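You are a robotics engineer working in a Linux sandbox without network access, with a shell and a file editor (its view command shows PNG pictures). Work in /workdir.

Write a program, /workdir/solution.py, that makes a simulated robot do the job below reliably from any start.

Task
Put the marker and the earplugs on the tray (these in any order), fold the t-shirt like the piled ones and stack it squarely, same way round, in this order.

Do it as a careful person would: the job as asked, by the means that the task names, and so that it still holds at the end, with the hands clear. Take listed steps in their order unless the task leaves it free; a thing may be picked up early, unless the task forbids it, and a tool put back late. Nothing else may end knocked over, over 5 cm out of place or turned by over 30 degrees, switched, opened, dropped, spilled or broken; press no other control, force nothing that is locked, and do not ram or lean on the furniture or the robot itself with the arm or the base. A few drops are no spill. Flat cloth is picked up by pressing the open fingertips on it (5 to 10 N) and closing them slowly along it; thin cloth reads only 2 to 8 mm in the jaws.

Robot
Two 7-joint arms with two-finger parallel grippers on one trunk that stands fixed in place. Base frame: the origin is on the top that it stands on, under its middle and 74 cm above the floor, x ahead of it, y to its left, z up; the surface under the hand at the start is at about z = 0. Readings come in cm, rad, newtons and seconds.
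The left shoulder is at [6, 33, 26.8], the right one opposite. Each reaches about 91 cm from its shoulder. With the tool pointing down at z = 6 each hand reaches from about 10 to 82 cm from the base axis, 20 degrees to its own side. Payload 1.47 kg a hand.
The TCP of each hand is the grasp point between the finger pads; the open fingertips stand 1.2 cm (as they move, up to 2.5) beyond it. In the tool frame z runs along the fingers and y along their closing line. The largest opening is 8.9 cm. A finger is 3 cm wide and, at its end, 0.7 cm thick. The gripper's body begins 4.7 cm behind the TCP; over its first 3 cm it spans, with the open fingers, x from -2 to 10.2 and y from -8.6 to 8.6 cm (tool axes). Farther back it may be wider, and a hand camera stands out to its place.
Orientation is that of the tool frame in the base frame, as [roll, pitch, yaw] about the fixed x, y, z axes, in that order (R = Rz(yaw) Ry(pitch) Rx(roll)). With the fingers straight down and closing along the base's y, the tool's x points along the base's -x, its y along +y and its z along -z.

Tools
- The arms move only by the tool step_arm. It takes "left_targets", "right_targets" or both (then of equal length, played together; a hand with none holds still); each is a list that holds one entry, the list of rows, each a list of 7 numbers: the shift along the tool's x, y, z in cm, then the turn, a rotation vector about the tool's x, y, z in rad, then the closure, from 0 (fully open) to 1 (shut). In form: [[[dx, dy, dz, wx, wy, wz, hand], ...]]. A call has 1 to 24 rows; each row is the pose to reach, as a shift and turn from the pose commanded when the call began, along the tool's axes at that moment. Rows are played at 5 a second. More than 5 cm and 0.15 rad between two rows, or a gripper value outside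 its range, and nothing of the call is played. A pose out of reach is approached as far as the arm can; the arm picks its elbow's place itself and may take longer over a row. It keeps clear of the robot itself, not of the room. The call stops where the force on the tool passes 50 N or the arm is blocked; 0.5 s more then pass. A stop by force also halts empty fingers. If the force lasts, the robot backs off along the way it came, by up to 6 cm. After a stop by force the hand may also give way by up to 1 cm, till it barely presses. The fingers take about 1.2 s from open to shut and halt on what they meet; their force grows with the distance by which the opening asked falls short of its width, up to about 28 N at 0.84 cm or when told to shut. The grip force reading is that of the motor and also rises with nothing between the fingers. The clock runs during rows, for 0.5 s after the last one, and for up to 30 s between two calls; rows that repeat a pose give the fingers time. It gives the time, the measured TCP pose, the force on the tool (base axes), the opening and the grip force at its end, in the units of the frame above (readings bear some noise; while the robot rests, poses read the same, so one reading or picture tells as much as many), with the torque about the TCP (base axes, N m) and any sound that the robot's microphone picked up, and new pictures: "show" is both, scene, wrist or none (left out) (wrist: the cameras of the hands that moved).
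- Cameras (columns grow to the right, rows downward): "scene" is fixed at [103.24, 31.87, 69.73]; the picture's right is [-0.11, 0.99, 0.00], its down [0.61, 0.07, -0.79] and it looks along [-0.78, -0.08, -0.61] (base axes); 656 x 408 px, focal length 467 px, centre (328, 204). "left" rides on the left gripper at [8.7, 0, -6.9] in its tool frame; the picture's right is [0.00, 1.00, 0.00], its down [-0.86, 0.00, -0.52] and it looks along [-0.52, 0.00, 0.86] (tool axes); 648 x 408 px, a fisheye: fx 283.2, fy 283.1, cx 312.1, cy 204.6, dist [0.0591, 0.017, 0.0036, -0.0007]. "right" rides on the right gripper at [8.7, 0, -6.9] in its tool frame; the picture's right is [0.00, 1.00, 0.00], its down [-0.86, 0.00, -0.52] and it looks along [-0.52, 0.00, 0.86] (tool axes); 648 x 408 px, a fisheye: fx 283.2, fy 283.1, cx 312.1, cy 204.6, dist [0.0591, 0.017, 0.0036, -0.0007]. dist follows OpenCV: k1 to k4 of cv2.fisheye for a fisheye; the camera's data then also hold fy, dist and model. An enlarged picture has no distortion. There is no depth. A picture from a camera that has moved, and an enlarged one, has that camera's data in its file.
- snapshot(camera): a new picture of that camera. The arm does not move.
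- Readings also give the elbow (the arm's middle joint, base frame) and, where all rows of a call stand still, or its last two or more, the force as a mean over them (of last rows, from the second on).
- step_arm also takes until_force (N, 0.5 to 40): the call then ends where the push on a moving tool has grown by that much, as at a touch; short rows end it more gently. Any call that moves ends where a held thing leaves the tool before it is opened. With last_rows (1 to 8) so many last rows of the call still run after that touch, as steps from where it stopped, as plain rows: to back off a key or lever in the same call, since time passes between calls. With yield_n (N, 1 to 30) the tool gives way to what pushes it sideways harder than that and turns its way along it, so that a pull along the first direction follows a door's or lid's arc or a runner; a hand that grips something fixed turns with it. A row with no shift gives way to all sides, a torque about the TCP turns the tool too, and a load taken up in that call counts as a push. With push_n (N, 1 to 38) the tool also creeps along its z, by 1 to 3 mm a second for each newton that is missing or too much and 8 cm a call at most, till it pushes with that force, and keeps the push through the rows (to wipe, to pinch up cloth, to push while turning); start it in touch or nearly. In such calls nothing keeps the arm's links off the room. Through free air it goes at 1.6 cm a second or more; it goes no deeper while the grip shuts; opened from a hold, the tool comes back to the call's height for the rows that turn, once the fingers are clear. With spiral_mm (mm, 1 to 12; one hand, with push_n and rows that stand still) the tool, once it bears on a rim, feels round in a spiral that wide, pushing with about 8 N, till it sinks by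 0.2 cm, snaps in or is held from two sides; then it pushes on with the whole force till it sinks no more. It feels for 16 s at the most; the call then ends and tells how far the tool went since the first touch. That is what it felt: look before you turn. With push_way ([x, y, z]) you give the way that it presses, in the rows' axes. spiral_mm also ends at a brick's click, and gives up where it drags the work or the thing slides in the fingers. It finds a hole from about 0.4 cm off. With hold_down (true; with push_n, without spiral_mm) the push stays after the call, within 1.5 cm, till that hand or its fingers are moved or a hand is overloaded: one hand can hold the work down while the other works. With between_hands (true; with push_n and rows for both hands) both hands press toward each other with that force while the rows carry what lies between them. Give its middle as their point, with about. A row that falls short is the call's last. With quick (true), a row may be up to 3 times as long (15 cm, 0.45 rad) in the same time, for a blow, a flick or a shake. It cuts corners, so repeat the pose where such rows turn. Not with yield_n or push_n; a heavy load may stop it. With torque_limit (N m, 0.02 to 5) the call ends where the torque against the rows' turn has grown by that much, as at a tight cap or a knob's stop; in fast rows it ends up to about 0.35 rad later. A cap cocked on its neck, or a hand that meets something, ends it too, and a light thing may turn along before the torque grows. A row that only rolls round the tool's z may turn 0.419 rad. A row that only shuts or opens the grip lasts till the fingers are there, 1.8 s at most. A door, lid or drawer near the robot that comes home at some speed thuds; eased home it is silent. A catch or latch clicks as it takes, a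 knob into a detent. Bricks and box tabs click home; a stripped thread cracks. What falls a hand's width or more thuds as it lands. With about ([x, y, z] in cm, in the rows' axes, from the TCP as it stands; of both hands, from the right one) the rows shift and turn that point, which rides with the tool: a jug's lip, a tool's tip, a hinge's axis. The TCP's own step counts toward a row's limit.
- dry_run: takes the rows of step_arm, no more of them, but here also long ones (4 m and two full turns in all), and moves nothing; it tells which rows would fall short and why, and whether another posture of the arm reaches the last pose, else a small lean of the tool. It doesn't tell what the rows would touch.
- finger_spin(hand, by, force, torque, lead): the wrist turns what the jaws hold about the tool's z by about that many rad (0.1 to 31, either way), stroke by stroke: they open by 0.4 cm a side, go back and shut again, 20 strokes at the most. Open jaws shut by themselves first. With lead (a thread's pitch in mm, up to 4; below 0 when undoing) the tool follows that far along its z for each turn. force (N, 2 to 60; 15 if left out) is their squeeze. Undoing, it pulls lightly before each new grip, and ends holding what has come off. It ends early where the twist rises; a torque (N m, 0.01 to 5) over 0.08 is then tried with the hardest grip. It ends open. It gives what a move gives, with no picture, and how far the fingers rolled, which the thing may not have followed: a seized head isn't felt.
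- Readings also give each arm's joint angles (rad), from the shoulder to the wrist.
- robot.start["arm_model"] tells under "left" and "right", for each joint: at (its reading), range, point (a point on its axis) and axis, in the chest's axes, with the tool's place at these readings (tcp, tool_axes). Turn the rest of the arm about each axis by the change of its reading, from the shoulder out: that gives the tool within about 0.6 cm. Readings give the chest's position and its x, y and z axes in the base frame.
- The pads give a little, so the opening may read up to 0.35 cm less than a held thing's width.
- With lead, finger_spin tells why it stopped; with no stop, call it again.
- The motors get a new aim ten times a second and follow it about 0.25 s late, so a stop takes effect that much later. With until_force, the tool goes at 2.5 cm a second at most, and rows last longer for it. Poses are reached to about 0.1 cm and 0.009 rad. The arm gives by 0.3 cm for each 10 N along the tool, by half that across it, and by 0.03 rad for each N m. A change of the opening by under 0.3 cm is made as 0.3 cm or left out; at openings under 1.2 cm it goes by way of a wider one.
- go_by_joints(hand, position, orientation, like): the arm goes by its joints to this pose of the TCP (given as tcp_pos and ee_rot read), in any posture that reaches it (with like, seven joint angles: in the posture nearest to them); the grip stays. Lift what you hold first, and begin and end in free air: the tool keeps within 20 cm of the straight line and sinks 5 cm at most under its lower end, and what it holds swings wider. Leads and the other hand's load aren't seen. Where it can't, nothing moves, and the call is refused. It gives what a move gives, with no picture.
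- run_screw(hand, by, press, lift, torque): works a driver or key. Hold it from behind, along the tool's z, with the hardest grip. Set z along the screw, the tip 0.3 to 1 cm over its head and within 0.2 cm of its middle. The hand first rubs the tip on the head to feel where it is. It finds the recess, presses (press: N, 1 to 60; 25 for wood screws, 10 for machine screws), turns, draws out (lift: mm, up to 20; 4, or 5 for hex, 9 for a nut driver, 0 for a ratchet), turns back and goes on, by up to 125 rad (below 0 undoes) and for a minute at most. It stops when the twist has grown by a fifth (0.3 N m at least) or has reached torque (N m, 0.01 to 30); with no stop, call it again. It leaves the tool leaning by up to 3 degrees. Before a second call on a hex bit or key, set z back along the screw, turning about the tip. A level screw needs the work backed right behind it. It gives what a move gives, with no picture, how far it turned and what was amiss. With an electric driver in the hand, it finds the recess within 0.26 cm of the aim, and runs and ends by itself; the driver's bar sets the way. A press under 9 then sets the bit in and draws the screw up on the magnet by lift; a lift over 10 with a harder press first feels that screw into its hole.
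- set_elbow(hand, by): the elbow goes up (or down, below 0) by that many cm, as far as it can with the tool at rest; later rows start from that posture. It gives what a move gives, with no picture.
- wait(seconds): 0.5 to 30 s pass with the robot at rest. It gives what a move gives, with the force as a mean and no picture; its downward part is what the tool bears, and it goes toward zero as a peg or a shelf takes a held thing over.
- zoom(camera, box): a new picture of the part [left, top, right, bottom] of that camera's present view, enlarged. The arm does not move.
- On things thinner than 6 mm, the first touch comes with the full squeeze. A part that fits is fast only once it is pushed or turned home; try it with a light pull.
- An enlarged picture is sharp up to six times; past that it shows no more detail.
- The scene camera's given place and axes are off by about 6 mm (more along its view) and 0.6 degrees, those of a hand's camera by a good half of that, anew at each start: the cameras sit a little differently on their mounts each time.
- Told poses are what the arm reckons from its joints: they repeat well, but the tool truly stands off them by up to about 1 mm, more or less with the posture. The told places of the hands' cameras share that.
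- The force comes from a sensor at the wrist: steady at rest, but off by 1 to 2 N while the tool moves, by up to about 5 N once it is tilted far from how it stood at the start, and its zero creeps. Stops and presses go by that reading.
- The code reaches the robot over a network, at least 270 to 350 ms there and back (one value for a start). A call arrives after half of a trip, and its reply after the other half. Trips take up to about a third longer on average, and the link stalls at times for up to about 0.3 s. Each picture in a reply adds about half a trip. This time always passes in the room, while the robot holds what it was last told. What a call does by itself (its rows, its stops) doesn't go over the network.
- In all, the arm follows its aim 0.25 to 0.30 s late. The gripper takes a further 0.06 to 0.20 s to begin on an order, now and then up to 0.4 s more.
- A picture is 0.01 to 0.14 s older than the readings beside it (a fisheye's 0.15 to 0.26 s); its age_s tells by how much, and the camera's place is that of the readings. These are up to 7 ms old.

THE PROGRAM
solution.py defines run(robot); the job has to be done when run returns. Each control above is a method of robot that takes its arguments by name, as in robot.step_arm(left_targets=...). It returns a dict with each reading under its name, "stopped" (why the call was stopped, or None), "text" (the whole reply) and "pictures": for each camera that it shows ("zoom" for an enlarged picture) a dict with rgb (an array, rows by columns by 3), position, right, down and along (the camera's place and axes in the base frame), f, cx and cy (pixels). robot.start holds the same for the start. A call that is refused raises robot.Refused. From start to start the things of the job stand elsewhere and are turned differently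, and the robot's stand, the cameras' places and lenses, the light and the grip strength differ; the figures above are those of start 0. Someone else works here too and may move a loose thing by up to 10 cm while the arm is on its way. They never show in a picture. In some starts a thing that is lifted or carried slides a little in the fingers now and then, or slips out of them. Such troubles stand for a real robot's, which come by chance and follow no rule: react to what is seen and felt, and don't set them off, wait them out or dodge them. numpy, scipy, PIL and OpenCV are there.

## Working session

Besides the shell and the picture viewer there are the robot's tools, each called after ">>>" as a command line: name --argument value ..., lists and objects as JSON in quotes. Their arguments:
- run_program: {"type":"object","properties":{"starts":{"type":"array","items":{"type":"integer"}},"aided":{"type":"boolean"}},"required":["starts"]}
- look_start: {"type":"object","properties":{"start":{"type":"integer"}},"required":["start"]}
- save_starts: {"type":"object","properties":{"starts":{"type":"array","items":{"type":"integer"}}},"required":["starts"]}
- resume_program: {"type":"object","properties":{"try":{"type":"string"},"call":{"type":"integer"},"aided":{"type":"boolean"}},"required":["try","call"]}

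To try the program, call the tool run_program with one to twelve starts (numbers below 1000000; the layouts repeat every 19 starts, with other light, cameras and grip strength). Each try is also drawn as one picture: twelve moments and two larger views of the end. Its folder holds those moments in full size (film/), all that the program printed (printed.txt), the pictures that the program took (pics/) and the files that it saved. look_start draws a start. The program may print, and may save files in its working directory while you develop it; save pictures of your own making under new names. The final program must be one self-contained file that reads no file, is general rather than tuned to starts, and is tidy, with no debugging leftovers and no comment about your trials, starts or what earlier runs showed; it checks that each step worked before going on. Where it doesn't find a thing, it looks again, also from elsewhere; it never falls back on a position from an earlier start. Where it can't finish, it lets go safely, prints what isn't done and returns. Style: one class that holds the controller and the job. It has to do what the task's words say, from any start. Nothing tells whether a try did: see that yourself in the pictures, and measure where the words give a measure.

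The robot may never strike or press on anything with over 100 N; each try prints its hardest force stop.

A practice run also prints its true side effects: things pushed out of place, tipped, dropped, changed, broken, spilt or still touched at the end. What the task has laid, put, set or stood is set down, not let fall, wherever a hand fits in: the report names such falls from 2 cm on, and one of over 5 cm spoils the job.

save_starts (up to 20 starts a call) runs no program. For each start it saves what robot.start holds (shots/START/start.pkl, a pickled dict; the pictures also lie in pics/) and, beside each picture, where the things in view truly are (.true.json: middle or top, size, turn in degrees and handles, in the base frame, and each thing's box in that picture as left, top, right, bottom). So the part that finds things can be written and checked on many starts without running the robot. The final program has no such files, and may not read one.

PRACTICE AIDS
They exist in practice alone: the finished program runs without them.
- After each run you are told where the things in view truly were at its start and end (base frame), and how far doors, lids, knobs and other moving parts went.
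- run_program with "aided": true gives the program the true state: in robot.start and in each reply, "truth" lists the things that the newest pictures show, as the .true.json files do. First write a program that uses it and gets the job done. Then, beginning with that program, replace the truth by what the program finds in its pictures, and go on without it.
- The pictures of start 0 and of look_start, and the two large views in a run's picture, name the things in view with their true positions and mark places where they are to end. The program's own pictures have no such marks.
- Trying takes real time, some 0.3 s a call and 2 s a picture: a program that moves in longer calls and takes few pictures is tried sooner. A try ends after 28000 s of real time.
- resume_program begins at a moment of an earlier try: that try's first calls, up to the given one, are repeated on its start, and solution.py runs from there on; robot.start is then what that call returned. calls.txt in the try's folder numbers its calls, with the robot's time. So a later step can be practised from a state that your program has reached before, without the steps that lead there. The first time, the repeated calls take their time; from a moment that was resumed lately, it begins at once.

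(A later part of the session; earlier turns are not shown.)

```bash
cd /workdir && ls && wc -l src/*.py && sed -n 1,330p src/core.py
```

```text
__pycache__
exp.py
pics
runs
shots
solution.py
src
start0
tools
view
  853 src/core.py
  775 src/core_014.py
   59 src/dev.py
   29 src/kin_test.py
   28 src/real_kin.py
   17 src/var.py
 1761 total
"""Put the marker and the earplugs on the tray, then fold the t-shirt onto the pile.

The shirt is taken by both sleeve tips, laid out face up, folded in half, and then laid
on the pile in a to-and-fro sweep that turns both of its sides under.
Lengths are in cm and angles in degrees, in the base frame.
"""
import cv2
import numpy as np
from scipy import ndimage
from scipy.spatial.transform import Rotation

HANDS = ('left', 'right')
SIDE = {'left': 1, 'right': -1}
SHOULDER = {'left': np.array([6.0, 33.0]), 'right': np.array([6.0, -33.0])}
OPENING = 8.9
ROUNDS = 4                        # how often the shirt may be begun anew
TOUCH = 2.4                       # height of the TCP when the fingertips meet the table

# Longest shift (cm) and turn (rad) of one row.
FAST, BRISK, SLOW, CREEP = (11, 0.4), (7, 0.3), (4.5, 0.14), (1, 0.14)

# The table as a map: one cell per CELL cm, rows along x and columns along y.
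CELL = 0.2
MAP = np.stack(np.meshgrid(np.arange(10, 72, CELL), np.arange(-62, 82, CELL), indexing='ij'), -1)

# Size of the things, and how far across the tray each is put.
THINGS = {'earplugs': {'length': 4.5, 'width': 3.2, 'across': 1.9},
          'marker': {'length': 12.4, 'width': 1.7, 'across': 2.3}}
TRAY_SIZE = (17.0, 11.0)
LOOKOUTS = [(41, 30), (46, 48), (46, 10), (38, 62), (36, -4)]

# The shirt: its outline from a sleeve's cuff over the shoulder to the neck, and where it folds.
SLEEVE_OUTLINE = np.array([(0, 12), (0, 0), (19, -1), (34, 0), (36.5, 5), (40, 8.3)], float)
BODY_WIDTH = 49.0
HEM_TO_FOLD = 34.0
SIDE_FOLD = 13.1                  # from the shirt's middle line to where its side is taken
PILE_TOP = 4.0
PILE_SIZE = (37.0, 28.5)          # with a margin of about 0.8 all round
PRINT_OFFSET = 1.4                # of the print from the middle of a folded shirt, toward the fold

# The sweep over the pile: each hand's distance from the line where it ends, its height and its lean.
SWEEP_END = 12.0
SWEEP = {'left': [(-1, 56, 48), (8.5, 46, 62), (17, 38, 68), (25.5, 30, 70), (14.5, 17.5, 50), (3, 5.5, 33), (0.3, 3.8, 30)],
         'right': [(-1, 56, 42), (10, 46, 22), (21, 38, 12), (31, 30, 10), (17, 17.5, 0), (3, 5.5, 0), (0.3, 3.8, 0)]}
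PARKED = (48, -30, 32)            # the right hand, while the left works alone


def unit(azimuth):
    return np.array([np.cos(np.radians(azimuth)), np.sin(np.radians(azimuth))])


def azimuth(vector):
    return float(np.degrees(np.arctan2(vector[1], vector[0])))


def wrap(angle, period=360):
    return (angle + period / 2) % period - period / 2


def axes(angle):
    """Rows: the direction of that azimuth and the one to its left."""
    return np.array([unit(angle), unit(angle + 90)])


def radial(hand, point):
    return azimuth(np.asarray(point[:2]) - SHOULDER[hand])


def reach(hand, point):
    return float(np.linalg.norm(np.asarray(point[:2]) - SHOULDER[hand]))


def clear_of_shoulder(hand, point, least, most=np.inf):
    """The point's x and y, moved toward or away from the shoulder till its distance is in that range."""
    return SHOULDER[hand] + unit(radial(hand, point)) * np.clip(reach(hand, point), least, most)


def spin_along(hand, point, angle):
    """The handier of the two spins in which the jaws close across that direction."""
    return radial(hand, point) + wrap(angle - radial(hand, point), 180)


def pose(point, spin=0.0, lean=0.0, toward=None, width=0.0):
    """A hand's pose: x, y, z, lean of the fingers (2), azimuth of the camera side, opening."""
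    return np.array([*point, *(lean * unit(spin if toward is None else toward)), spin, width], float)


def changed(old, point=None, by=(0, 0, 0), z=None, width=None):
    new = old.copy()
    new[:3] = (old[:3] if point is None else point) + np.asarray(by)
    new[2] = new[2] if z is None else z
    new[6] = old[6] if width is None else width
    return new


def rotation(hand_pose):
    lean = Rotation.from_rotvec([hand_pose[4], -hand_pose[3], 0], degrees=True)
    return lean * Rotation.from_euler('xz', [180, hand_pose[5]], degrees=True)


def easy_pose(hand, point, spin, width=0.0):
    """The pose at that point with the least lean that keeps the arm well within its range."""
    leans = np.arange(-50, 116.0)
    sin, cos = np.sin(np.radians(leans)), np.cos(np.radians(leans))
    out = reach(hand, point) - 24.7 * sin - 7.6 * cos
    up = point[2] - 26.8 + 24.7 * cos - 7.6 * sin
    span = np.hypot(out, up)
    bend = np.arccos(np.clip((29.8 ** 2 + span ** 2 - 35.1 ** 2) / (2 * 29.8 * span), -1, 1))
    elbow_back = np.degrees(np.arctan2(up, out) + bend) - 90
    cost = (0.5 * (leans / 30) ** 2 + np.maximum(span - 56, 0) ** 2 / 3
            + np.maximum(20 - span, 0) ** 2 / 3 + np.maximum(elbow_back - 18, 0) ** 2 / 15)
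    return pose(point, spin, leans[cost.argmin()], radial(hand, point), width)


def finger_length(width):
    """How far the fingertips stand beyond the TCP at that opening."""
    return np.sqrt(5.5 ** 2 - (width / 2 - 0.9) ** 2) - 3.0


def project(picture, points):
    """Columns and rows of base-frame points in a hand camera's fisheye picture."""
    offset = points - picture['position']
    x, y, z = (offset @ picture[axis] for axis in ('right', 'down', 'along'))
    off_axis = np.hypot(x, y) + 1e-9
    theta = np.arctan2(off_axis, z)
    scale = theta * np.polyval([*picture['dist'][::-1], 1], theta ** 2) / off_axis
    columns = np.where(theta < 1.08, picture['cx'] + picture['f'] * scale * x, -10)
    return columns.astype(np.float32), (picture['cy'] + picture['fy'] * scale * y).astype(np.float32)


def level(height):
    """The map's cells as points at that height."""
    return np.dstack([MAP, np.full(MAP.shape[:2], height)])


def tints(picture):
    """Per pixel: log of blue over red, of green over red, and of green."""
    red, green, blue = cv2.split(np.log(cv2.GaussianBlur(picture['rgb'].astype(np.float32), (0, 0), 0.7) + 2))
    return np.dstack([blue - red, green - red, green])


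def blobs(mask, least_area, join=0.0):
    """The connected parts of a map mask, largest first; parts within `join` cm count as one."""
    grown = ndimage.binary_dilation(mask, iterations=round(join / 2 / CELL)) if join else mask
    labels, _ = ndimage.label(grown)
    areas = np.bincount(labels[mask], minlength=1) * CELL ** 2
    return [mask & (labels == k) for k in np.argsort(-areas) if areas[k] >= least_area]


def garments(masks):
    """Where a view shows cloth, print and all."""
    return ndimage.binary_opening(ndimage.binary_fill_holes(masks['cloth'] | masks['print']), iterations=2)


def darkness(masks, point, angle):
    """How much darker a short stripe through the point is than what lies on either side of it."""
    stripes = [masks['light'][within(MAP, point + across * unit(angle + 90), angle, (2.4, 1)) & masks['seen']]
               for across in (0, -2, 2)]
    if not all(len(stripe) for stripe in stripes):
        return 0.3
    return min(stripes[1].mean(), stripes[2].mean()) - stripes[0].mean()


def rectangle(points):
    """Centre, azimuth of the long side, length and width of the least rectangle round the points."""
    centre, (a, b), angle = cv2.minAreaRect(points.astype(np.float32))
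    return np.array(centre), wrap(angle if a >= b else angle + 90, 180), max(a, b), min(a, b)


def within(points, centre, angle, size):
    return (np.abs((points - centre) @ axes(angle).T) <= np.asarray(size) / 2).all(-1)


def middle(points, angle):
    """The middle of the points' extent, along and across that direction."""
    return np.percentile(points @ axes(angle).T, [2, 98], axis=0).mean(0) @ axes(angle)


def corner(points, direction, side=0):
    """Where to pinch the cloth's outermost tip in that direction, and the azimuth from the tip into the cloth.

    With a side (1 is anticlockwise from that azimuth), the pinch keeps to the edge on that side of the tip.
    """
    depth = points @ direction
    tip = points[depth.argmax()]
    tip = points[(depth > depth.max() - 0.3) & (np.linalg.norm(points - tip, axis=1) < 1.5)].mean(0)
    distance = np.linalg.norm(points - tip, axis=1)
    inward = azimuth(points[distance < 5].mean(0) - tip)
    if not side:
        return tip + 2.8 * unit(inward), inward
    edge = max((side * wrap(azimuth(point - tip) - inward) for point in points[np.abs(distance - 3.3) < 0.2]), default=0)
    return tip + 3.3 * unit(inward + side * (min(edge, 60) - 13)), inward


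def fit_line(along, across):
    """Slope and offset of the straight line through most of the points."""
    keep = np.abs(across - np.median(across)) < 6
    for _ in range(3):
        line = np.polyfit(along[keep], across[keep], 1)
        error = np.abs(across - np.polyval(line, along))
        keep = error <= max(0.6, np.percentile(error, 70))
    return line


def match_sleeve(cloth, allowed):
    """Best fit of SLEEVE_OUTLINE to the cloth's edge: misfit, where to pinch, the way into the sleeve, handedness."""
    depth = (ndimage.distance_transform_edt(cloth) - ndimage.distance_transform_edt(~cloth)) * CELL
    marks, wanted = [], []
    for start, end in zip(SLEEVE_OUTLINE, SLEEVE_OUTLINE[1:]):
        length = np.linalg.norm(end - start)
        inward = unit(azimuth(end - start) + 90)
        for share in np.arange(1.5, length - 1, 3) / length:
            marks += [start + share * (end - start) + side * inward for side in (1, -1)]
            wanted += [1, -1]
    rim = MAP[(depth > 0) & (depth < 1.2 * CELL) & allowed][::3]
    if not len(rim):
        raise RuntimeError('no edge of the shirt is within reach')
    best = (np.inf, None, None, 0)
    for handedness in (1, -1):
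        for angle in range(0, 360, 3):
            cells = np.rint((rim[:, None] + (np.array(marks) * [1, handedness]) @ axes(angle) - MAP[0, 0]) / CELL)
            rows, columns = np.clip(cells, 0, np.array(cloth.shape) - 1).astype(int).T
            misfit = np.sqrt(np.mean(np.minimum((depth[rows, columns].T - wanted) ** 2, 16), axis=1))
            if misfit.min() < best[0]:
                best = (misfit.min(), rim[misfit.argmin()], unit(angle + 45 * handedness), handedness)
    misfit, tip, inward, handedness = best
    points = MAP[cloth]
    return (misfit, *corner(points[np.linalg.norm(points - tip, axis=1) < 9], -inward, -handedness), handedness)


class Job:
    def __init__(self, robot):
        self.robot = robot
        self.state = robot.start
        self.pictures = {}
        self.table_tint = {}
        self.poses = {}
        for hand in HANDS:
            point = self.state[hand + '_tcp_pos']
            self.poses[hand] = self.measured_pose(hand, pose(point, radial(hand, point), width=self.jaws(hand)))
        self.tray = None
        self.pile = None
        self.to_do = {name: f'put the {name} on the tray' for name in THINGS} | {'shirt': 'fold and stack the t-shirt'}

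    # ------------------------------------------------------------------ motion

    def jaws(self, hand):
        return self.state[hand + '_gripper_width']

    def measured_pose(self, hand, like):
        """Where the hand is, with the opening of that pose and the spin nearest to it."""
        point = self.state[hand + '_tcp_pos']
        turn = Rotation.from_euler('xyz', self.state[hand + '_ee_rot'])
        fingers = turn.apply([0, 0, 1])
        lean = np.degrees(np.arccos(np.clip(-fingers[2], -1, 1))) * unit(azimuth(fingers))
        upright = Rotation.from_rotvec([lean[1], -lean[0], 0], degrees=True).inv() * turn
        return np.array([*point, *lean, like[5] + wrap(azimuth(upright.apply([1, 0, 0])) - like[5]), like[6]])

    def play(self, paths, show=None, **options):
        """Play one pose per row; tells whether the hands got to the end."""
        count = len(next(iter(paths.values())))
        chunks = np.array_split(np.arange(count), -(-count // 24))
        for chunk in chunks:
            for hand, path in paths.items():
                origin, back = self.poses[hand][:3], rotation(self.poses[hand]).inv()
                options[hand + '_targets'] = [[
                    [*back.apply(path[i][:3] - origin).tolist(), *(back * rotation(path[i])).as_rotvec().tolist(),
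                     float(np.clip(1 - path[i][6] / OPENING, 0, 1))] for i in chunk]]
            if show and chunk is chunks[-1]:
                options['show'] = show
            self.state = self.robot.step_arm(**options)
            self.pictures.update(self.state.get('pictures') or {})
            arrived = not self.state['stopped']
            for hand, path in paths.items():
                goal = path[chunk[-1]]
                real = self.measured_pose(hand, goal)
                miss = max(np.linalg.norm(real[:3] - goal[:3]), 15 * (rotation(real).inv() * rotation(goal)).magnitude())
                self.poses[hand] = goal.copy() if miss < 0.4 and not self.state['stopped'] else real
                arrived = arrived and miss < 3
            if not arrived:
                return False
        return True

    def move(self, goals, pace=FAST, rest=0, **options):
        """Move the hands in step through their poses (one, or a list), then rest for some rows."""
        ways = {hand: [self.poses[hand], *np.reshape(way, (-1, 7))] for hand, way in goals.items()}
        legs = max(len(way) for way in ways.values())
        ways = {hand: way + way[-1:] * (legs - len(way)) for hand, way in ways.items()}
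        paths = {hand: [] for hand in ways}
        for leg in range(1, legs):
            rows = 1
            for way in ways.values():
                turns = [rotation(between) for between in np.linspace(way[leg - 1], way[leg], 9)]
                turn = 8 * max((a.inv() * b).magnitude() for a, b in zip(turns, turns[1:]))
                shift = np.linalg.norm(way[leg][:3] - way[leg - 1][:3])
                rows = max(rows, int(np.ceil(shift / pace[0])), int(np.ceil(turn / pace[1])))
            for hand, way in ways.items():
                paths[hand] += list(np.linspace(way[leg - 1], way[leg], rows + 1)[1:])
        if pace[0] > 5:
            options['quick'] = True
        return self.play({hand: path + path[-1:] * rest for hand, path in paths.items()}, **options)

    def glide(self, hand, points, spin=None):
        """Easy poses along straight lines through the points, turning evenly to the spin."""
        start = self.poses[hand]
        corners = np.array([start[:3], *points], float)
        stops = [p for a, b in zip(corners, corners[1:]) for p in ((a + b) / 2, b)]
        spins = np.linspace(start[5], start[5] if spin is None else spin, len(stops) + 1)[1:]
        return [easy_pose(hand, point, turn, start[6]) for point, turn in zip(stops, spins)]

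    def carry(self, goals, pace=BRISK, **options):
        """Move with cloth in the jaws."""
        self.move(goals, pace, **options)
        if self.state['stopped'] or not all(self.holds(hand) for hand in goals if self.poses[hand][6] == 0):
            raise RuntimeError('the shirt was lost or held back on the way')

    def holds(self, hand):
        return self.poses[hand][6] == 0 and self.jaws(hand) > 0.06

    def go_upright(self, hand, goal):
        """Take a free hand to that pose with its elbow straight above the arm, well away from the walls."""
        out = radial(hand, goal)
        like = [-SIDE[hand] * np.radians(out), -0.3, 0, 1.8, 0, 1.4, SIDE[hand] * np.radians(goal[5] - out)]
        try:
            self.state = self.robot.go_by_joints(
                hand=hand, position=goal[:3].tolist(), orientation=rotation(goal).as_euler('xyz').tolist(),
                like=[float(angle) for angle in like])
            self.poses[hand] = self.measured_pose(hand, changed(goal, width=self.poses[hand][6]))
        except self.robot.Refused:
            pass
```

```bash
cd /workdir && sed -n 330,620p src/core.py
```

```text
            pass
        self.move({hand: goal})

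    def pinch(self, spots, width=4.0, rows=4, clear=15):
        """Press each hand's open fingertips on the cloth at its (point, spin) and close them along it."""
        above = {hand: pose([*point, clear], spin, width=width) for hand, (point, spin) in spots.items()}
        on_pile = {hand: within(point, *self.pile, np.add(PILE_SIZE, 3)) for hand, (point, _) in spots.items()}
        for hand, start in above.items():
            self.go_upright(hand, start)
        self.move({hand: changed(start, z=TOUCH + 1.4 + PILE_TOP * on_pile[hand]) for hand, start in above.items()})
        widths = [width] * 7 + list(np.linspace(width, 0, rows + 1)[1:])
        self.play({hand: [changed(self.poses[hand], by=(0, 0, finger_length(w) - finger_length(width)), width=w)
                          for w in widths] for hand in spots}, push_n=8)
        for hand in spots:
            self.poses[hand] = self.measured_pose(hand, changed(self.poses[hand], width=0.0))
        return all(self.holds(hand) for hand in spots)

    def pinch_tip(self, hand, point, inward, clear=15):
        if self.pinch({hand: (point, spin_along(hand, point, inward))}, clear=clear):
            return True
        self.let_go([hand])
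        return False

    def let_go(self, hands):
        """Open the jaws, draw the fingers back along themselves and rise."""
        self.move({hand: changed(self.poses[hand], by=(0, 0, 0.1), width=4.0) for hand in hands}, SLOW, rest=3)
        ways = {}
        for hand in hands:
            now = self.poses[hand]
            back = now[:3] - 5 * rotation(now).apply([0, 0, 1])
            above = [*clear_of_shoulder(hand, back, 34), back[2] + 7]
            ways[hand] = [changed(now, back), easy_pose(hand, above, now[5], now[6])]
        self.move(ways, BRISK)

    def stretch(self, force, most):
        """Draw the hands apart until the cloth between them is taut; gives their distance."""
        apart = unit(azimuth(self.poses['left'][:2] - self.poses['right'][:2]))
        self.move({hand: changed(self.poses[hand], by=(*(SIDE[hand] * most * apart), 0)) for hand in HANDS},
                  CREEP, until_force=force)
        if not all(self.holds(hand) for hand in HANDS):
            raise RuntimeError('the shirt slipped out when drawn taut')
        return float(np.linalg.norm(self.poses['left'][:3] - self.poses['right'][:3]))

    def carry_both(self, sides, path, **options):
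        """Carry the cloth with both hands along a path of (x, z), each at its own y."""
        self.carry({hand: self.glide(hand, [(x, y, z) for x, z in path]) for hand, y in zip(HANDS, sides)}, **options)

    # ------------------------------------------------------------------ vision

    def look(self, height=41, **places):
        """Take a picture of the table from above each named hand's place."""
        goals = {}
        for hand, place in places.items():
            goals[hand] = pose([*clear_of_shoulder(hand, place, 34, 58), height], 0, 10, width=min(self.poses[hand][6], 4))
        self.move(goals, rest=2, show='wrist')
        for hand, goal in goals.items():
            if np.abs(self.state[hand + '_joint angles'])[[2, 4]].max() > 0.55:
                self.go_upright(hand, goal)

    def see(self, hand, points):
        """What the hand's latest picture shows at these points, as their brightness and a mask for each kind of thing."""
        picture = self.pictures[hand]
        columns, rows = project(picture, points)
        found = cv2.remap(tints(picture), columns, rows, cv2.INTER_LINEAR, borderValue=(np.nan,) * 3)
        below = rows - picture['cy'] - 18
        fingers = np.abs(columns - picture['cx']) < 28 + 10 * self.poses[hand][6] + 0.75 * below
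        found[(below > 0) & fingers | (below > 130)] = np.nan
        seen = np.isfinite(found[..., 0])
        if hand not in self.table_tint:
            self.table_tint[hand] = np.median(found[seen & within(points[..., :2], (35, 10), 0, (46, 124))], axis=0)
        blue, green, light = np.moveaxis(found - self.table_tint[hand], -1, 0)
        return {'seen': seen,
                'light': light,
                'cloth': (blue > 0.3) & (green > 0.17) & (green < blue + 0.05),
                'print': (green > 0.17) & (blue < green - 0.4) & (light > -0.6),
                'tray': (green < -0.36) & (blue < -0.6),
                'marker': (green > -0.33) & (green < 0.05) & (blue < -0.6),
                'earplugs': (green > 0.12) & (blue < green - 0.08) & (blue > -0.45)}

    def search(self, hand, finder, places, name):
        """Look from one place after another until the finder finds its thing."""
        for place in places:
            self.look(**{hand: place})
            found = finder(hand)
            if found is not None:
                return found
        raise RuntimeError(f'the {name} was not found')

    def find_tray(self, hand):
        for part in blobs(self.see(hand, level(2.8))['tray'], 50, join=3):
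            centre, angle, length, width = rectangle(MAP[part])
            if 15 < length < 20 and 9.5 < width < 13.5:
                return centre, angle
        return None

    def find_earplugs(self, hand):
        """The small green box; green that is set about with cloth is the shirts' print."""
        masks = self.see(hand, level(1.2))
        cloth = ndimage.binary_opening(masks['cloth'], iterations=3)
        for part in blobs(masks['earplugs'] & ~ndimage.binary_dilation(cloth, iterations=4), 2, join=1.6):
            centre, angle, length, width = rectangle(MAP[part])
            around = within(MAP, centre, angle, (length + 6, width + 6)) & masks['seen']
            if 3.5 < length < 7 and 2 < width < 5.5 and cloth[around].mean() < 0.2:
                return centre, angle
        return None

    def find_marker(self, hand):
        """The yellow barrel, with the dark cap at one of its ends."""
        masks = self.see(hand, level(0.9))
        for part in blobs(ndimage.binary_opening(masks['marker'], iterations=2), 6):
            centre, angle, length, width = rectangle(MAP[part])
            if 6.5 < length < 10.5 and width < 3:
                ends = [sign * unit(angle) for sign in (1, -1)]
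                cap = max(ends, key=lambda end: darkness(masks, centre + (length / 2 + 1.8) * end, angle))
                return centre + 2 * cap, angle
        return None

    def find_pile(self, hand):
        """Middle of the pile's top shirt, told by its print, and the azimuth from its collar to its fold."""
        masks = self.see(hand, level(PILE_TOP))
        for part in blobs(garments(masks), 650):
            centre, angle, length, width = rectangle(MAP[part])
            letters = MAP[part & masks['print']]
            filled = part[within(MAP, centre, angle, (length, width)) & masks['seen']].mean()
            if filled > 0.88 and 29.5 < length < 40 and len(letters) * CELL ** 2 > 20:
                word = middle(letters, angle)
                # The white word of the print stands below the green one.
                angle = max((angle, wrap(angle + 180)),
                            key=lambda way: masks['light'][within(MAP, word + 5.5 * unit(way), way, (3, 10))].mean())
                return word - PRINT_OFFSET * unit(angle), angle
        return None

    def find_shirt(self, hands, least_area=40):
        """Masks of the loose shirt and of its print: what all these hands' cameras agree on, less the pile."""
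        views = [self.see(hand, level(0.5)) for hand in hands]
        letters = np.any([view['print'] for view in views], axis=0) & ~within(MAP, *self.tray, np.add(TRAY_SIZE, 4))
        shirt = np.any([view['seen'] for view in views], axis=0) & ~within(MAP, *self.pile, np.add(PILE_SIZE, 3))
        for view in views:
            shirt &= ndimage.binary_fill_holes(view['cloth'] | view['print']) | ~view['seen']
        parts = blobs(ndimage.binary_opening(shirt, iterations=2), least_area)
        if not parts:
            raise RuntimeError('the t-shirt was not found')
        return parts[0], parts[0] & letters

    # ------------------------------------------------------------------ the marker and the earplugs

    def put_on_tray(self, name, finder, taken_side):
        """Put a thing on the tray, beside what lies at `taken_side` across it; gives its own side."""
        for _ in range(6):
            centre, angle = self.search('left', finder, LOOKOUTS, name)
            self.tray = self.find_tray('left') or self.tray
            half = THINGS[name]['length'] / 2 * unit(angle)
            if within(np.array([centre + half, centre - half]), *self.tray, TRAY_SIZE).all():
                return 1 if (centre - self.tray[0]) @ self.across_tray() > 0 else -1
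            if self.pick(name, finder, centre, angle):
                self.set_on_tray(name, -taken_side or -1)
        raise RuntimeError(f'the {name} could not be put on the tray')

    def across_tray(self):
        return unit(90 + wrap(self.tray[1], 180))

    def pick(self, name, finder, centre, angle):
        width = THINGS[name]['width']
        for _ in range(4):
            self.move({'left': pose([*centre, 16], spin_along('left', centre, angle), width=width + 2.8)},
                      rest=2, show='wrist')
            found = finder('left')
            if found is None:
                return False
            moved = np.linalg.norm(found[0] - centre) > 2 or abs(wrap(found[1] - angle, 180)) > 15
            centre, angle = found
            if not moved:
                break
        spin = self.poses['left'][5] + wrap(angle - self.poses['left'][5], 180)
        grasp = pose([*centre, 6], spin, width=width + 2.8)
        self.move({'left': grasp}, BRISK)
        self.move({'left': changed(grasp, z=TOUCH + 0.4)}, CREEP, until_force=6)
        self.move({'left': changed(self.poses['left'], width=0.0)}, SLOW)
        if width - 0.5 < self.jaws('left') < width + 1.5:
            return True
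        self.open_and_rise(width + 2.8)
        return False

    def open_and_rise(self, width):
        self.move({'left': changed(self.poses['left'], width=width)}, SLOW)
        self.move({'left': changed(self.poses['left'], z=18)}, BRISK)

    def over_tray(self, name, side):
        spot = self.tray[0] + side * THINGS[name]['across'] * self.across_tray()
        return pose([*spot, 7.3], spin_along('left', spot, self.tray[1]))

    def confirm_tray(self):
        """Tells whether the tray lies under the left hand, and refines its place from the end that shows."""
        centre, angle = self.tray
        ahead = axes(self.poses['left'][5])
        for part in blobs(self.see('left', level(2.8))['tray'], 30, join=3):
            along, across = ((MAP[part] - centre) @ ahead.T).T
            shift = np.array([along.max() - TRAY_SIZE[0] / 2, (across.max() + across.min()) / 2])
            if abs(np.ptp(across) - TRAY_SIZE[1]) < 1.5 and np.linalg.norm(shift) < 2.5:
                self.tray = centre + shift @ ahead, angle
                return True
        return False

    def set_on_tray(self, name, side):
        """Carry the held thing low to the tray, and lower it until it bears."""
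        for _ in range(3):
            now, above = self.poses['left'], self.over_tray(name, side)
            halfway = (changed(now, z=above[2]) + above) / 2
            halfway[0] = max(halfway[0], 52) if abs(now[1] - above[1]) > 20 else halfway[0]
            self.move({'left': [changed(now, z=max(now[2], above[2])), halfway, above]}, SLOW, rest=2, show='wrist')
            if not self.holds('left'):
                self.open_and_rise(4.0)
                return
            if self.confirm_tray():
                break
            self.tray = self.search('left', self.find_tray, LOOKOUTS, 'tray')
        above = self.over_tray(name, side)
        self.move({'left': [above, changed(above, z=5)]}, SLOW)
        self.move({'left': changed(above, z=TOUCH + 0.4)}, CREEP, until_force=3)
        self.open_and_rise(max(self.jaws('left'), THINGS[name]['width']) + 1.2)

    def fill_tray(self):
        """Put on the tray whichever of the two things isn't seen there."""
        side = 0
        for name, finder in (('earplugs', self.find_earplugs), ('marker', self.find_marker)):
            self.to_do[name] = f'put the {name} on the tray'
            side = self.put_on_tray(name, finder, side)
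            del self.to_do[name]

    # ------------------------------------------------------------------ getting hold of both sleeves

    @property
    def lane(self):
        """The y of the strip between pile and tray on which the shirt is spread."""
        beside = within(MAP, *self.pile, PILE_SIZE) & (np.abs(MAP[..., 0] - 41) < 4)
        tray = within(MAP, *self.tray, TRAY_SIZE)
        return min(MAP[beside][:, 1].max() + BODY_WIDTH / 2 + 4, MAP[tray][:, 1].min() - BODY_WIDTH / 2 - 2.5)

    def free_to_pinch(self, hand, points):
        """Which points the hand can press on, well clear of the tray, the pile and the table's edge."""
        distance = np.linalg.norm(points - SHOULDER[hand], axis=-1)
        return ((distance > 21) & (distance < 72) & (points[..., 0] > 15) & (points[..., 0] < 62)
                & (points[..., 1] < self.lane + 28) & ~within(points, *self.tray, np.add(TRAY_SIZE, 8))
                & ~within(points, *self.pile, np.add(PILE_SIZE, 6)))

    def take_any_tip(self):
        """The left hand takes the part of the lying shirt that sticks out farthest."""
        for _ in range(5):
            self.look(left=(41, self.lane + 16), right=(38, self.lane - 16))
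            try:
                x, y = MAP[self.find_shirt(HANDS, least_area=200)[0]].mean(0)
            except RuntimeError:
                self.take_off_pile()
                continue
            self.look(left=(x + 8, y + 14), right=(x - 6, y - 13))
            points = MAP[self.find_shirt(HANDS)[0]]
            offsets = points - points.mean(0)
            farthest = offsets[(np.linalg.norm(offsets, axis=1) * self.free_to_pinch('left', points)).argmax()]
            near = np.linalg.norm(offsets - farthest, axis=1) < 6
            self.move({'right': pose(PARKED, 0, 10, width=4.0)})
            if self.pinch_tip('left', *corner(points[near], unit(azimuth(farthest)), 1), clear=19):
                return
        raise RuntimeError('the t-shirt could not be picked up')

    def take_off_pile(self):
        """Bring a shirt that lies on the pile back to the free middle of the table."""
        centre, angle = self.pile
        self.move({'right': pose(np.add(PARKED, (0, -18, 0)), 0, 10, width=4.0)})
        if self.pinch_tip('left', centre + 8 * unit(angle + 90), angle, clear=19):
            self.put_down()

    def take_lowest_tip(self):
        """Hang the shirt from the left hand, trail its end over the table, and take that with the right."""
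        top, end = np.array([43.0, -5, 88]), np.array([33.0, min(self.lane + 30, 42)])
        for height, least_trail in ((62, 19), (62, 19), (56, 16), (46, 12), (34, 10)):
            now = self.poses['left'][:3]
            rise = [*(0.4 * now[:2] + 0.6 * top[:2]), max(now[2], 35)]
            self.carry({'left': self.glide('left', [rise, top], radial('left', top)),
                        'right': pose(PARKED, 0, 10, width=4.0)}, rest=12)
            self.carry({'left': self.glide('left', [[*end, height]], 0)}, SLOW)
            self.look(48, right=self.pile[0])
            self.pile = self.find_pile('right') or self.pile
            self.look(36, right=(39, end[1] - 34))
            tip, inward = corner(MAP[self.find_shirt(['right'])[0]], unit(azimuth(top[:2] - end)))
            if end[1] - tip[1] > least_trail and self.free_to_pinch('right', tip) and self.pinch_tip('right', tip, inward):
                return
        raise RuntimeError('the hanging end of the t-shirt could not be taken')

    def spread(self, centre, height, span):
        """Lift the cloth between both hands clear of the table and draw it taut; gives its span."""
        ways = {}
```

```bash
cd /workdir && sed -n 620,900p src/core.py; cat src/dev.py; cat src/var.py
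```

```text
        ways = {}
        for hand in HANDS:
            now = self.poses[hand]
            ways[hand] = self.glide(hand, [[*now[:2], max(now[2], 25)], [52, centre + SIDE[hand] * span / 2, height]], 0)
        self.carry(ways)
        return self.stretch(2, (82 - span) / 2)

    def lay_slantwise(self):
        """Lay what hangs between a sleeve and the far hem corner on the table; the right hand lets go."""
        left = self.lane + 29
        span = min(np.linalg.norm(self.poses['left'][:3] - self.poses['right'][:3]) - 3, 64)
        span = self.spread(left - 35, 60, span)
        self.carry_both((left, left - span + 3), [(55, 50), (34, 28)])
        self.carry({'right': self.glide('right', [[28, left - span + 13, 16]])})
        self.move({'right': changed(self.poses['right'], by=(0, 0, 0.1), width=4.0)}, SLOW, rest=3)
        self.look(right=(41, left - 38))

    def take_sleeves(self):
        """Take the shirt by one tip after another until each hand holds the tip of its own sleeve."""
        for _ in range(4):
            if not self.holds('left'):
                self.take_any_tip()
            self.take_lowest_tip()
            self.lay_slantwise()
            shirt, letters = self.find_shirt(['right'])
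            allowed = self.free_to_pinch('left', MAP) | self.free_to_pinch('right', MAP)
            misfit, tip, inward, handedness = match_sleeve(shirt, allowed)
            if misfit > 1.0:
                continue
            if handedness == 1 and letters.sum() * CELL ** 2 < 2:
                if self.pinch_tip('right', tip, inward):
                    return
            else:
                self.carry({'left': self.glide('left', [[30, self.lane + 18, 12]]), 'right': pose(PARKED, 0, 10, width=4.0)})
                self.let_go(['left'])
                self.pinch_tip('left', tip, inward)
        raise RuntimeError('the sleeves could not be taken')

    # ------------------------------------------------------------------ folding

    def lay_open(self):
        """Draw the shirt by its sleeves over the table's edge, so that it lies flat with the hem hanging."""
        span = self.spread(self.lane, 66, 60)
        if not 60 < span < 78:
            raise RuntimeError('the hands do not hold the sleeve tips')
        left, right = self.lane + span / 2 - 0.7, self.lane - span / 2 + 0.7
        self.carry_both((left, right), [(70, 56), (66, 30), (33, 14)])
        self.carry({'left': pose([30, left - 6, 12], 0, 25, 180), 'right': pose([30, right + 5, 9], 0, 20, 200)}, SLOW)
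        self.let_go(HANDS)

    def find_fold_line(self):
        """Where the line that halves the open shirt meets its side edges, and the shirt's direction."""
        self.look(left=(43, self.lane + 15), right=(43, self.lane - 15))
        xs, ys = MAP[:, 0, 0], MAP[0, :, 1]
        shirts = {hand: self.find_shirt([hand])[0] for hand in HANDS}
        edges = {}
        for hand, shirt in shirts.items():
            rows = np.flatnonzero((xs > 40) & (xs < 59) & shirt.any(1))
            if len(rows) < 60:
                raise RuntimeError('the shirt does not lie open')
            outermost = np.array([SIDE[hand] * (SIDE[hand] * ys[shirt[row]]).max() for row in rows])
            edges[hand] = fit_line(xs[rows], outermost)
        slope = edges['left'][0]
        width = np.polyval(edges['left'] - edges['right'], 50)
        if abs(slope) > 0.25 or not BODY_WIDTH - 6 < width < BODY_WIDTH + 4:
            raise RuntimeError('the shirt does not lie straight')
        centre = np.polyval(edges['left'], 62) - BODY_WIDTH / 2
        brink = MAP[shirts['left'] & (np.abs(MAP[..., 1] - centre - 12) < 8)][:, 0].max()
        hem = self.find_hem(brink, centre)
        spots = {}
        for hand in HANDS:
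            x = brink + np.polyval(hem, centre + SIDE[hand] * 22) - HEM_TO_FOLD
            inside = 2.2 if hand == 'left' else min(width, BODY_WIDTH) - 2.2
            spots[hand] = np.array([x, np.polyval(edges['left'], x) - inside])
        if not all(30 < spot[0] < 52 for spot in spots.values()):
            raise RuntimeError('the hem is not where it should be')
        return spots

    def find_hem(self, brink, centre):
        """How deep the hem hangs below the table's edge, as a line over y, seen from beyond the edge."""
        view = pose([brink + 6.5, centre + 8, 4], width=4.0)
        self.move({'left': [changed(view, z=20), view]}, rest=2, show='wrist')
        ys, depths = np.arange(centre - 19, centre + 21, CELL), np.arange(0, 28, CELL)
        masks = self.see('left', np.stack(np.broadcast_arrays(brink, ys, -depths[:, None]), -1))
        self.move({'left': changed(view, z=20)})
        first_bare = (~masks['cloth']).argmax(0)
        clear = masks['seen'][first_bare, np.arange(len(ys))]
        if clear.sum() < 40:
            raise RuntimeError('the hem was not found')
        return fit_line(ys[clear], depths[first_bare][clear])

    def fold_in_half(self):
        """Lift the shirt by its middle line and lay it down double, collar on top and toward the robot."""
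        spots = self.find_fold_line()
        if not self.pinch({hand: (spot, -90 * SIDE[hand]) for hand, spot in spots.items()}, width=5.0):
            raise RuntimeError('the sides of the shirt could not be taken')
        centre = float(np.clip(self.lane - 12.5, 2, 3.8))
        self.carry({hand: self.glide(hand, [[42, self.lane + SIDE[hand] * 21, 24], [40, centre + SIDE[hand] * 21, 52]])
                    for hand in HANDS})
        half = self.stretch(1.5, 5) / 2 - 0.4
        sides = centre + half, centre - half
        self.carry_both(sides, [(23, 46), (23, 40)], rest=2)
        self.carry_both(sides, [(51.5, 10)], pace=SLOW)
        self.carry({'left': pose([56.5, sides[0], 3.8], -90, 25, 180), 'right': pose([56.5, sides[1], 7], 90, 25, 180)}, SLOW)
        self.let_go(HANDS)
        return centre

    def find_half_fold(self, centre):
        """The middle of the doubled shirt, the azimuth from its collar to its fold, and its length."""
        self.look(43, left=(41, centre + 38), right=(36, centre + 4))
        shirt, letters = self.find_shirt(['right'])
        words = blobs(letters, 25, join=2)
        if not words:
            raise RuntimeError('the print does not show on the doubled shirt')
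        xs, ys = MAP[:, 0, 0], MAP[0, :, 1]
        columns = np.flatnonzero((np.abs(ys - MAP[words[0]][:, 1].mean() - 6) < 14) & shirt.any(0))
        fold = fit_line(ys[columns], np.array([xs[shirt[:, column]].max() for column in columns]))
        angle = -np.degrees(np.arctan(fold[0]))
        origin = middle(MAP[words[0]], angle)
        along, across = ((MAP[shirt] - origin) @ axes(angle).T).T
        collar = along[np.abs(across) < 10].min()
        end = (np.polyval(fold, origin[1]) - origin[0]) * unit(angle)[0]
        if abs(angle) > 15 or not 32.5 < end - collar < 39:
            raise RuntimeError('the shirt is not folded in half')
        return origin + (collar + end) / 2 * unit(angle), angle, end - collar

    def take_side(self, centre, angle, length):
        """Pinch all four layers at both ends of the line where the left side is to turn under."""
        stations = {'left': 5.5 - length / 2, 'right': length / 2 - 2.5}
        hands = HANDS
        for width in (5.5, 6.5, 5.0):
            self.pinch({hand: (centre + np.array([stations[hand], SIDE_FOLD]) @ axes(angle), angle) for hand in hands},
                       width, rows=8, clear=10)
            hands = [hand for hand in hands if self.jaws(hand) < 0.5]
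            if not hands:
                return stations
            self.let_go(hands)
            for hand in hands:
                stations[hand] += 1.5 * SIDE[hand]
        raise RuntimeError('the layers of the shirt could not be taken together')

    def sweep_poses(self, stations, stop):
        """Both hands' poses at one stop of the sweep; they stay as far apart as they took the shirt."""
        centre, angle = self.pile
        holds = {hand: np.array([stations[hand], SWEEP_END - SWEEP[hand][stop][0], SWEEP[hand][stop][1]]) for hand in HANDS}
        span = holds['right'] - holds['left']
        holds['left'][0] = holds['right'][0] - np.sqrt(span[0] ** 2 - span[1] ** 2 - span[2] ** 2)
        goals = {}
        for hand, hold in holds.items():
            point = [*(centre + hold[:2] @ axes(angle)), hold[2] + PILE_TOP]
            goal = pose(point, angle, SWEEP[hand][stop][2], radial(hand, point))
            goals[hand] = changed(goal, by=[0, 0, -2] - 2 * rotation(goal).apply([0, 0, 1]))
        return goals

    def lay_on_pile(self, stations):
        """Hang the shirt by its side line and sweep it over the pile and back, so both sides go under."""
        lift = {}
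        for hand, leans in (('left', (0, 28)), ('right', (15, 40))):
            points = self.poses[hand][:3] + [[1, -6, 20], [1, -20, 46]]
            lift[hand] = [pose(point, self.poses[hand][5], lean, radial(hand, point)) for point, lean in zip(points, leans)]
        self.carry(lift)
        stops = [self.sweep_poses(stations, stop) for stop in range(len(SWEEP['left']))]
        self.carry(stops[0], SLOW, rest=12)
        for part in (stops[1:4], stops[4:]):
            self.carry({hand: [stop[hand] for stop in part] for hand in HANDS}, SLOW)
        self.let_go(HANDS)

    def check_stack(self):
        """The print must lie where the pile's did, and no cloth may stand far out over the pile's edges."""
        centre, angle = self.pile
        self.move({'left': pose([*LOOKOUTS[0], 41], 0, 10, width=4.0)})
        self.look(48, right=centre)
        masks = self.see('right', level(PILE_TOP + 1))
        stacks = blobs(garments(masks) & within(MAP, centre, angle, np.add(PILE_SIZE, 20)), 650)
        words = blobs(masks['print'] & stacks[0], 20, join=2) if stacks else []
        if not words:
            raise RuntimeError('the print does not show on the stack')
        overhang = (np.abs((MAP[stacks[0]] - centre) @ axes(angle).T) - np.divide(PILE_SIZE, 2)).max()
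        shift = np.linalg.norm(middle(MAP[words[0]], angle) - PRINT_OFFSET * unit(angle) - centre)
        turn = wrap(rectangle(MAP[words[0]])[1] - angle - 90, 180)
        if overhang > 1.9 or shift > 2.5 or abs(turn) > 10:
            raise RuntimeError('the shirt does not lie squarely on the pile')

    # ------------------------------------------------------------------ the job

    def put_down(self):
        """Lay whatever the hands still hold on the free middle of the table, and open them."""
        holding = [hand for hand in HANDS if self.holds(hand)]
        empty = [hand for hand in HANDS if hand not in holding and self.poses[hand][6] == 0]
        if empty:
            self.let_go(empty)
        if holding:
            ways = {}
            for hand in holding:
                now, y = self.poses[hand], self.lane + SIDE[hand] * 16
                ways[hand] = self.glide(hand, [[*now[:2], max(now[2], 30)], [50, y, 60], [32, y, 10]], 0)
            self.move(ways, BRISK)
            self.let_go(holding)

    def survey(self):
        self.look(left=LOOKOUTS[0], right=(35, -28))
        self.pile = self.find_pile('right') or self.search('right', self.find_pile, [(36, -18), (36, -38), (42, -28)], 'pile')
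        self.tray = self.find_tray('left') or self.search('left', self.find_tray, LOOKOUTS[1:], 'tray')

    def fold_and_stack(self):
        if abs(self.pile[1]) > 45:
            raise RuntimeError('the piled shirts do not lie with their collars toward the robot')
        for _ in range(ROUNDS):
            try:
                self.take_sleeves()
                self.lay_open()
                centre = self.fold_in_half()
                stations = self.take_side(*self.find_half_fold(centre))
                self.lay_on_pile(stations)
                self.check_stack()
                del self.to_do['shirt']
                return
            except RuntimeError as trouble:
                print(f'The attempt at the t-shirt ends, as {trouble}.')
                self.put_down()
        raise RuntimeError('no attempt at the t-shirt worked')

    def run(self):
        try:
            self.survey()
            self.fill_tray()
            self.fold_and_stack()
            self.fill_tray()
        except RuntimeError as trouble:
            print(f'Stopped, as {trouble}. Not done: {", ".join(self.to_do.values())}.')


def run(robot):
    Job(robot).run()


# ===================== development only =====================
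import sys, time, pickle, functools
LOG = open('log.txt', 'w'); T0 = time.time(); STACK = []
def note(*a): print('   ', *a, file=LOG, flush=True)
def brief(v):
    if isinstance(v, np.ndarray): return f'<{int(v.sum())}>' if v.size > 30 else str(np.round(v, 2).tolist())
    if isinstance(v, (float, np.floating)): return f'{v:.2f}'
    if isinstance(v, (tuple, list)): return '(' + ', '.join(map(brief, v)) + ')'
    if isinstance(v, dict): return '{' + ', '.join(f'{k}:{brief(x)}' for k, x in v.items()) + '}'
    return getattr(v, '__name__', str(v))
class Spy:
    SCENES = True
    def __init__(s, robot): s.r = robot; s.start = robot.start; s.Refused = robot.Refused; s.n = 0; s.job = None
    def __getattr__(s, name):
        def call(**kw):
            if name == 'step_arm' and s.SCENES and 'show' not in kw and STACK[-1:] == ['carry']: kw['show'] = 'scene'
            L = getattr(s.r, name)(**kw); s.n += 1
            f = lambda v: ' '.join(f'{x:.1f}' for x in v)
            tag = '.'.join(STACK[-2:])
            if 'left_tcp_pos' in L:
                print(f"#{s.n} t={L['t']:.1f}/{time.time()-T0:.0f} {tag}", '' if name == 'step_arm' else name,
                      *[f"|{h[0].upper()} {f(L[h+'_tcp_pos'])} w{L[h+'_gripper_width']} F {f(L[h+'_ft_force'])}" for h in HANDS],
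                      (L['stopped'] or '')[:80], file=LOG, flush=True)
                if 'lay_on_pile' in STACK: note('      EL', L['left_elbow'], L['right_elbow'], np.round(L['left_joint angles'], 2).tolist())
                for line in L['text'].split('\n'):
                    if 'short' in line or 'thud' in line: note('TEXT', line[:200])
                for h in HANDS:
                    e = L[h + '_elbow']
                    if e[0] < -11 or (h == 'right' and e[0] < 0 and e[1] < -44): note('ELBOW', h, e)
            if L.get('pictures'):
                j = s.job
                pickle.dump({'pictures': L['pictures'], 'truth': L.get('truth'), 'state': {k: v for k, v in L.items() if k not in ('pictures', 'truth')},
                             'tint': dict(j.table_tint), 'pile': j.pile, 'tray': j.tray}, open(f'{s.n:03d}_{tag}.pkl', 'wb'))
                for t in L.get('truth') or []:
                    if 'own_corners' in t and 'folded' not in t['name']: note('      HS', t['own_corners'], 'N', t['neck'])
            return L
        return call
def traced(name, fn, quiet=False):
    @functools.wraps(fn)
    def inner(*a, **k):
        STACK.append(name)
        try: out = fn(*a, **k)
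        except RuntimeError as e:
            note('!!', name, e); raise
        finally: STACK.pop()
        if out is not None and not quiet: note('=', name, brief(out))
        return out
    return inner
for _n, _f in list(vars(Job).items()):
    if callable(_f) and _n not in ('__init__', 'jaws', 'measured_pose', 'play', 'move', 'glide', 'holds', 'see', 'across_tray', 'over_tray', 'free_to_pinch', 'sweep_poses', 'carry_both', 'run', 'search'):
        setattr(Job, _n, traced(_n, _f))
match_sleeve = traced('match_sleeve', match_sleeve); fit_line = traced('fit_line', fit_line); corner = traced('corner', corner)
def which(robot, keys): return min(keys, key=lambda k: np.linalg.norm(np.subtract(keys[k], robot.start['left_tcp_pos'])))
def make(robot, cls=None):
    spy = Spy(robot); spy.job = (cls or Job)(spy); return spy.job
class Halt(Exception): pass
def run(robot): make(robot).run()

KEYS = {19: [38.45, 51.31, 30.98], 22: [36.6, 50.08, 30.53], 25: [18.65, 70.97, 37.22], 26: [37.74, 51.77, 33.9], 27: [44.42, 49.43, 30.16], 29: [34.17, 51.59, 33.97], 30: [18.68, 70.99, 31.71], 32: [41.9, 46.28, 35.6], 33: [34.87, 52.62, 36.72], 35: [30.73, 47.5, 38.89], 36: [33.03, 50.84, 38.62], 37: [36.57, 52.56, 36.16]}
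class Test(Job):
    redo = 0; passes = 0
    def check_stack(s):
        s.passes += 1
        try: super().check_stack(); note('= stack good')
        except RuntimeError: note('= stack bad')
        if s.passes <= s.redo: raise RuntimeError('forced')
def run(robot):
    global ROUNDS
    ROUNDS = 3
    k = which(robot, KEYS); i = list(KEYS).index(k); v = 'EFG'[i % 3]; note('= variant', k, v)
    dl, dr = {'E': (0, 0), 'F': (1.5, 1.5), 'G': (0, -2)}[v]
    for h, d in (('left', dl), ('right', dr)):
        for n, w in ((1, 1), (2, 1), (3, 1), (4, .5)): a = SWEEP[h][n]; SWEEP[h][n] = (a[0] + d * w, *a[1:])
    j = make(robot, Test); j.redo = int(k in (19, 22, 25, 37)); j.run()
```

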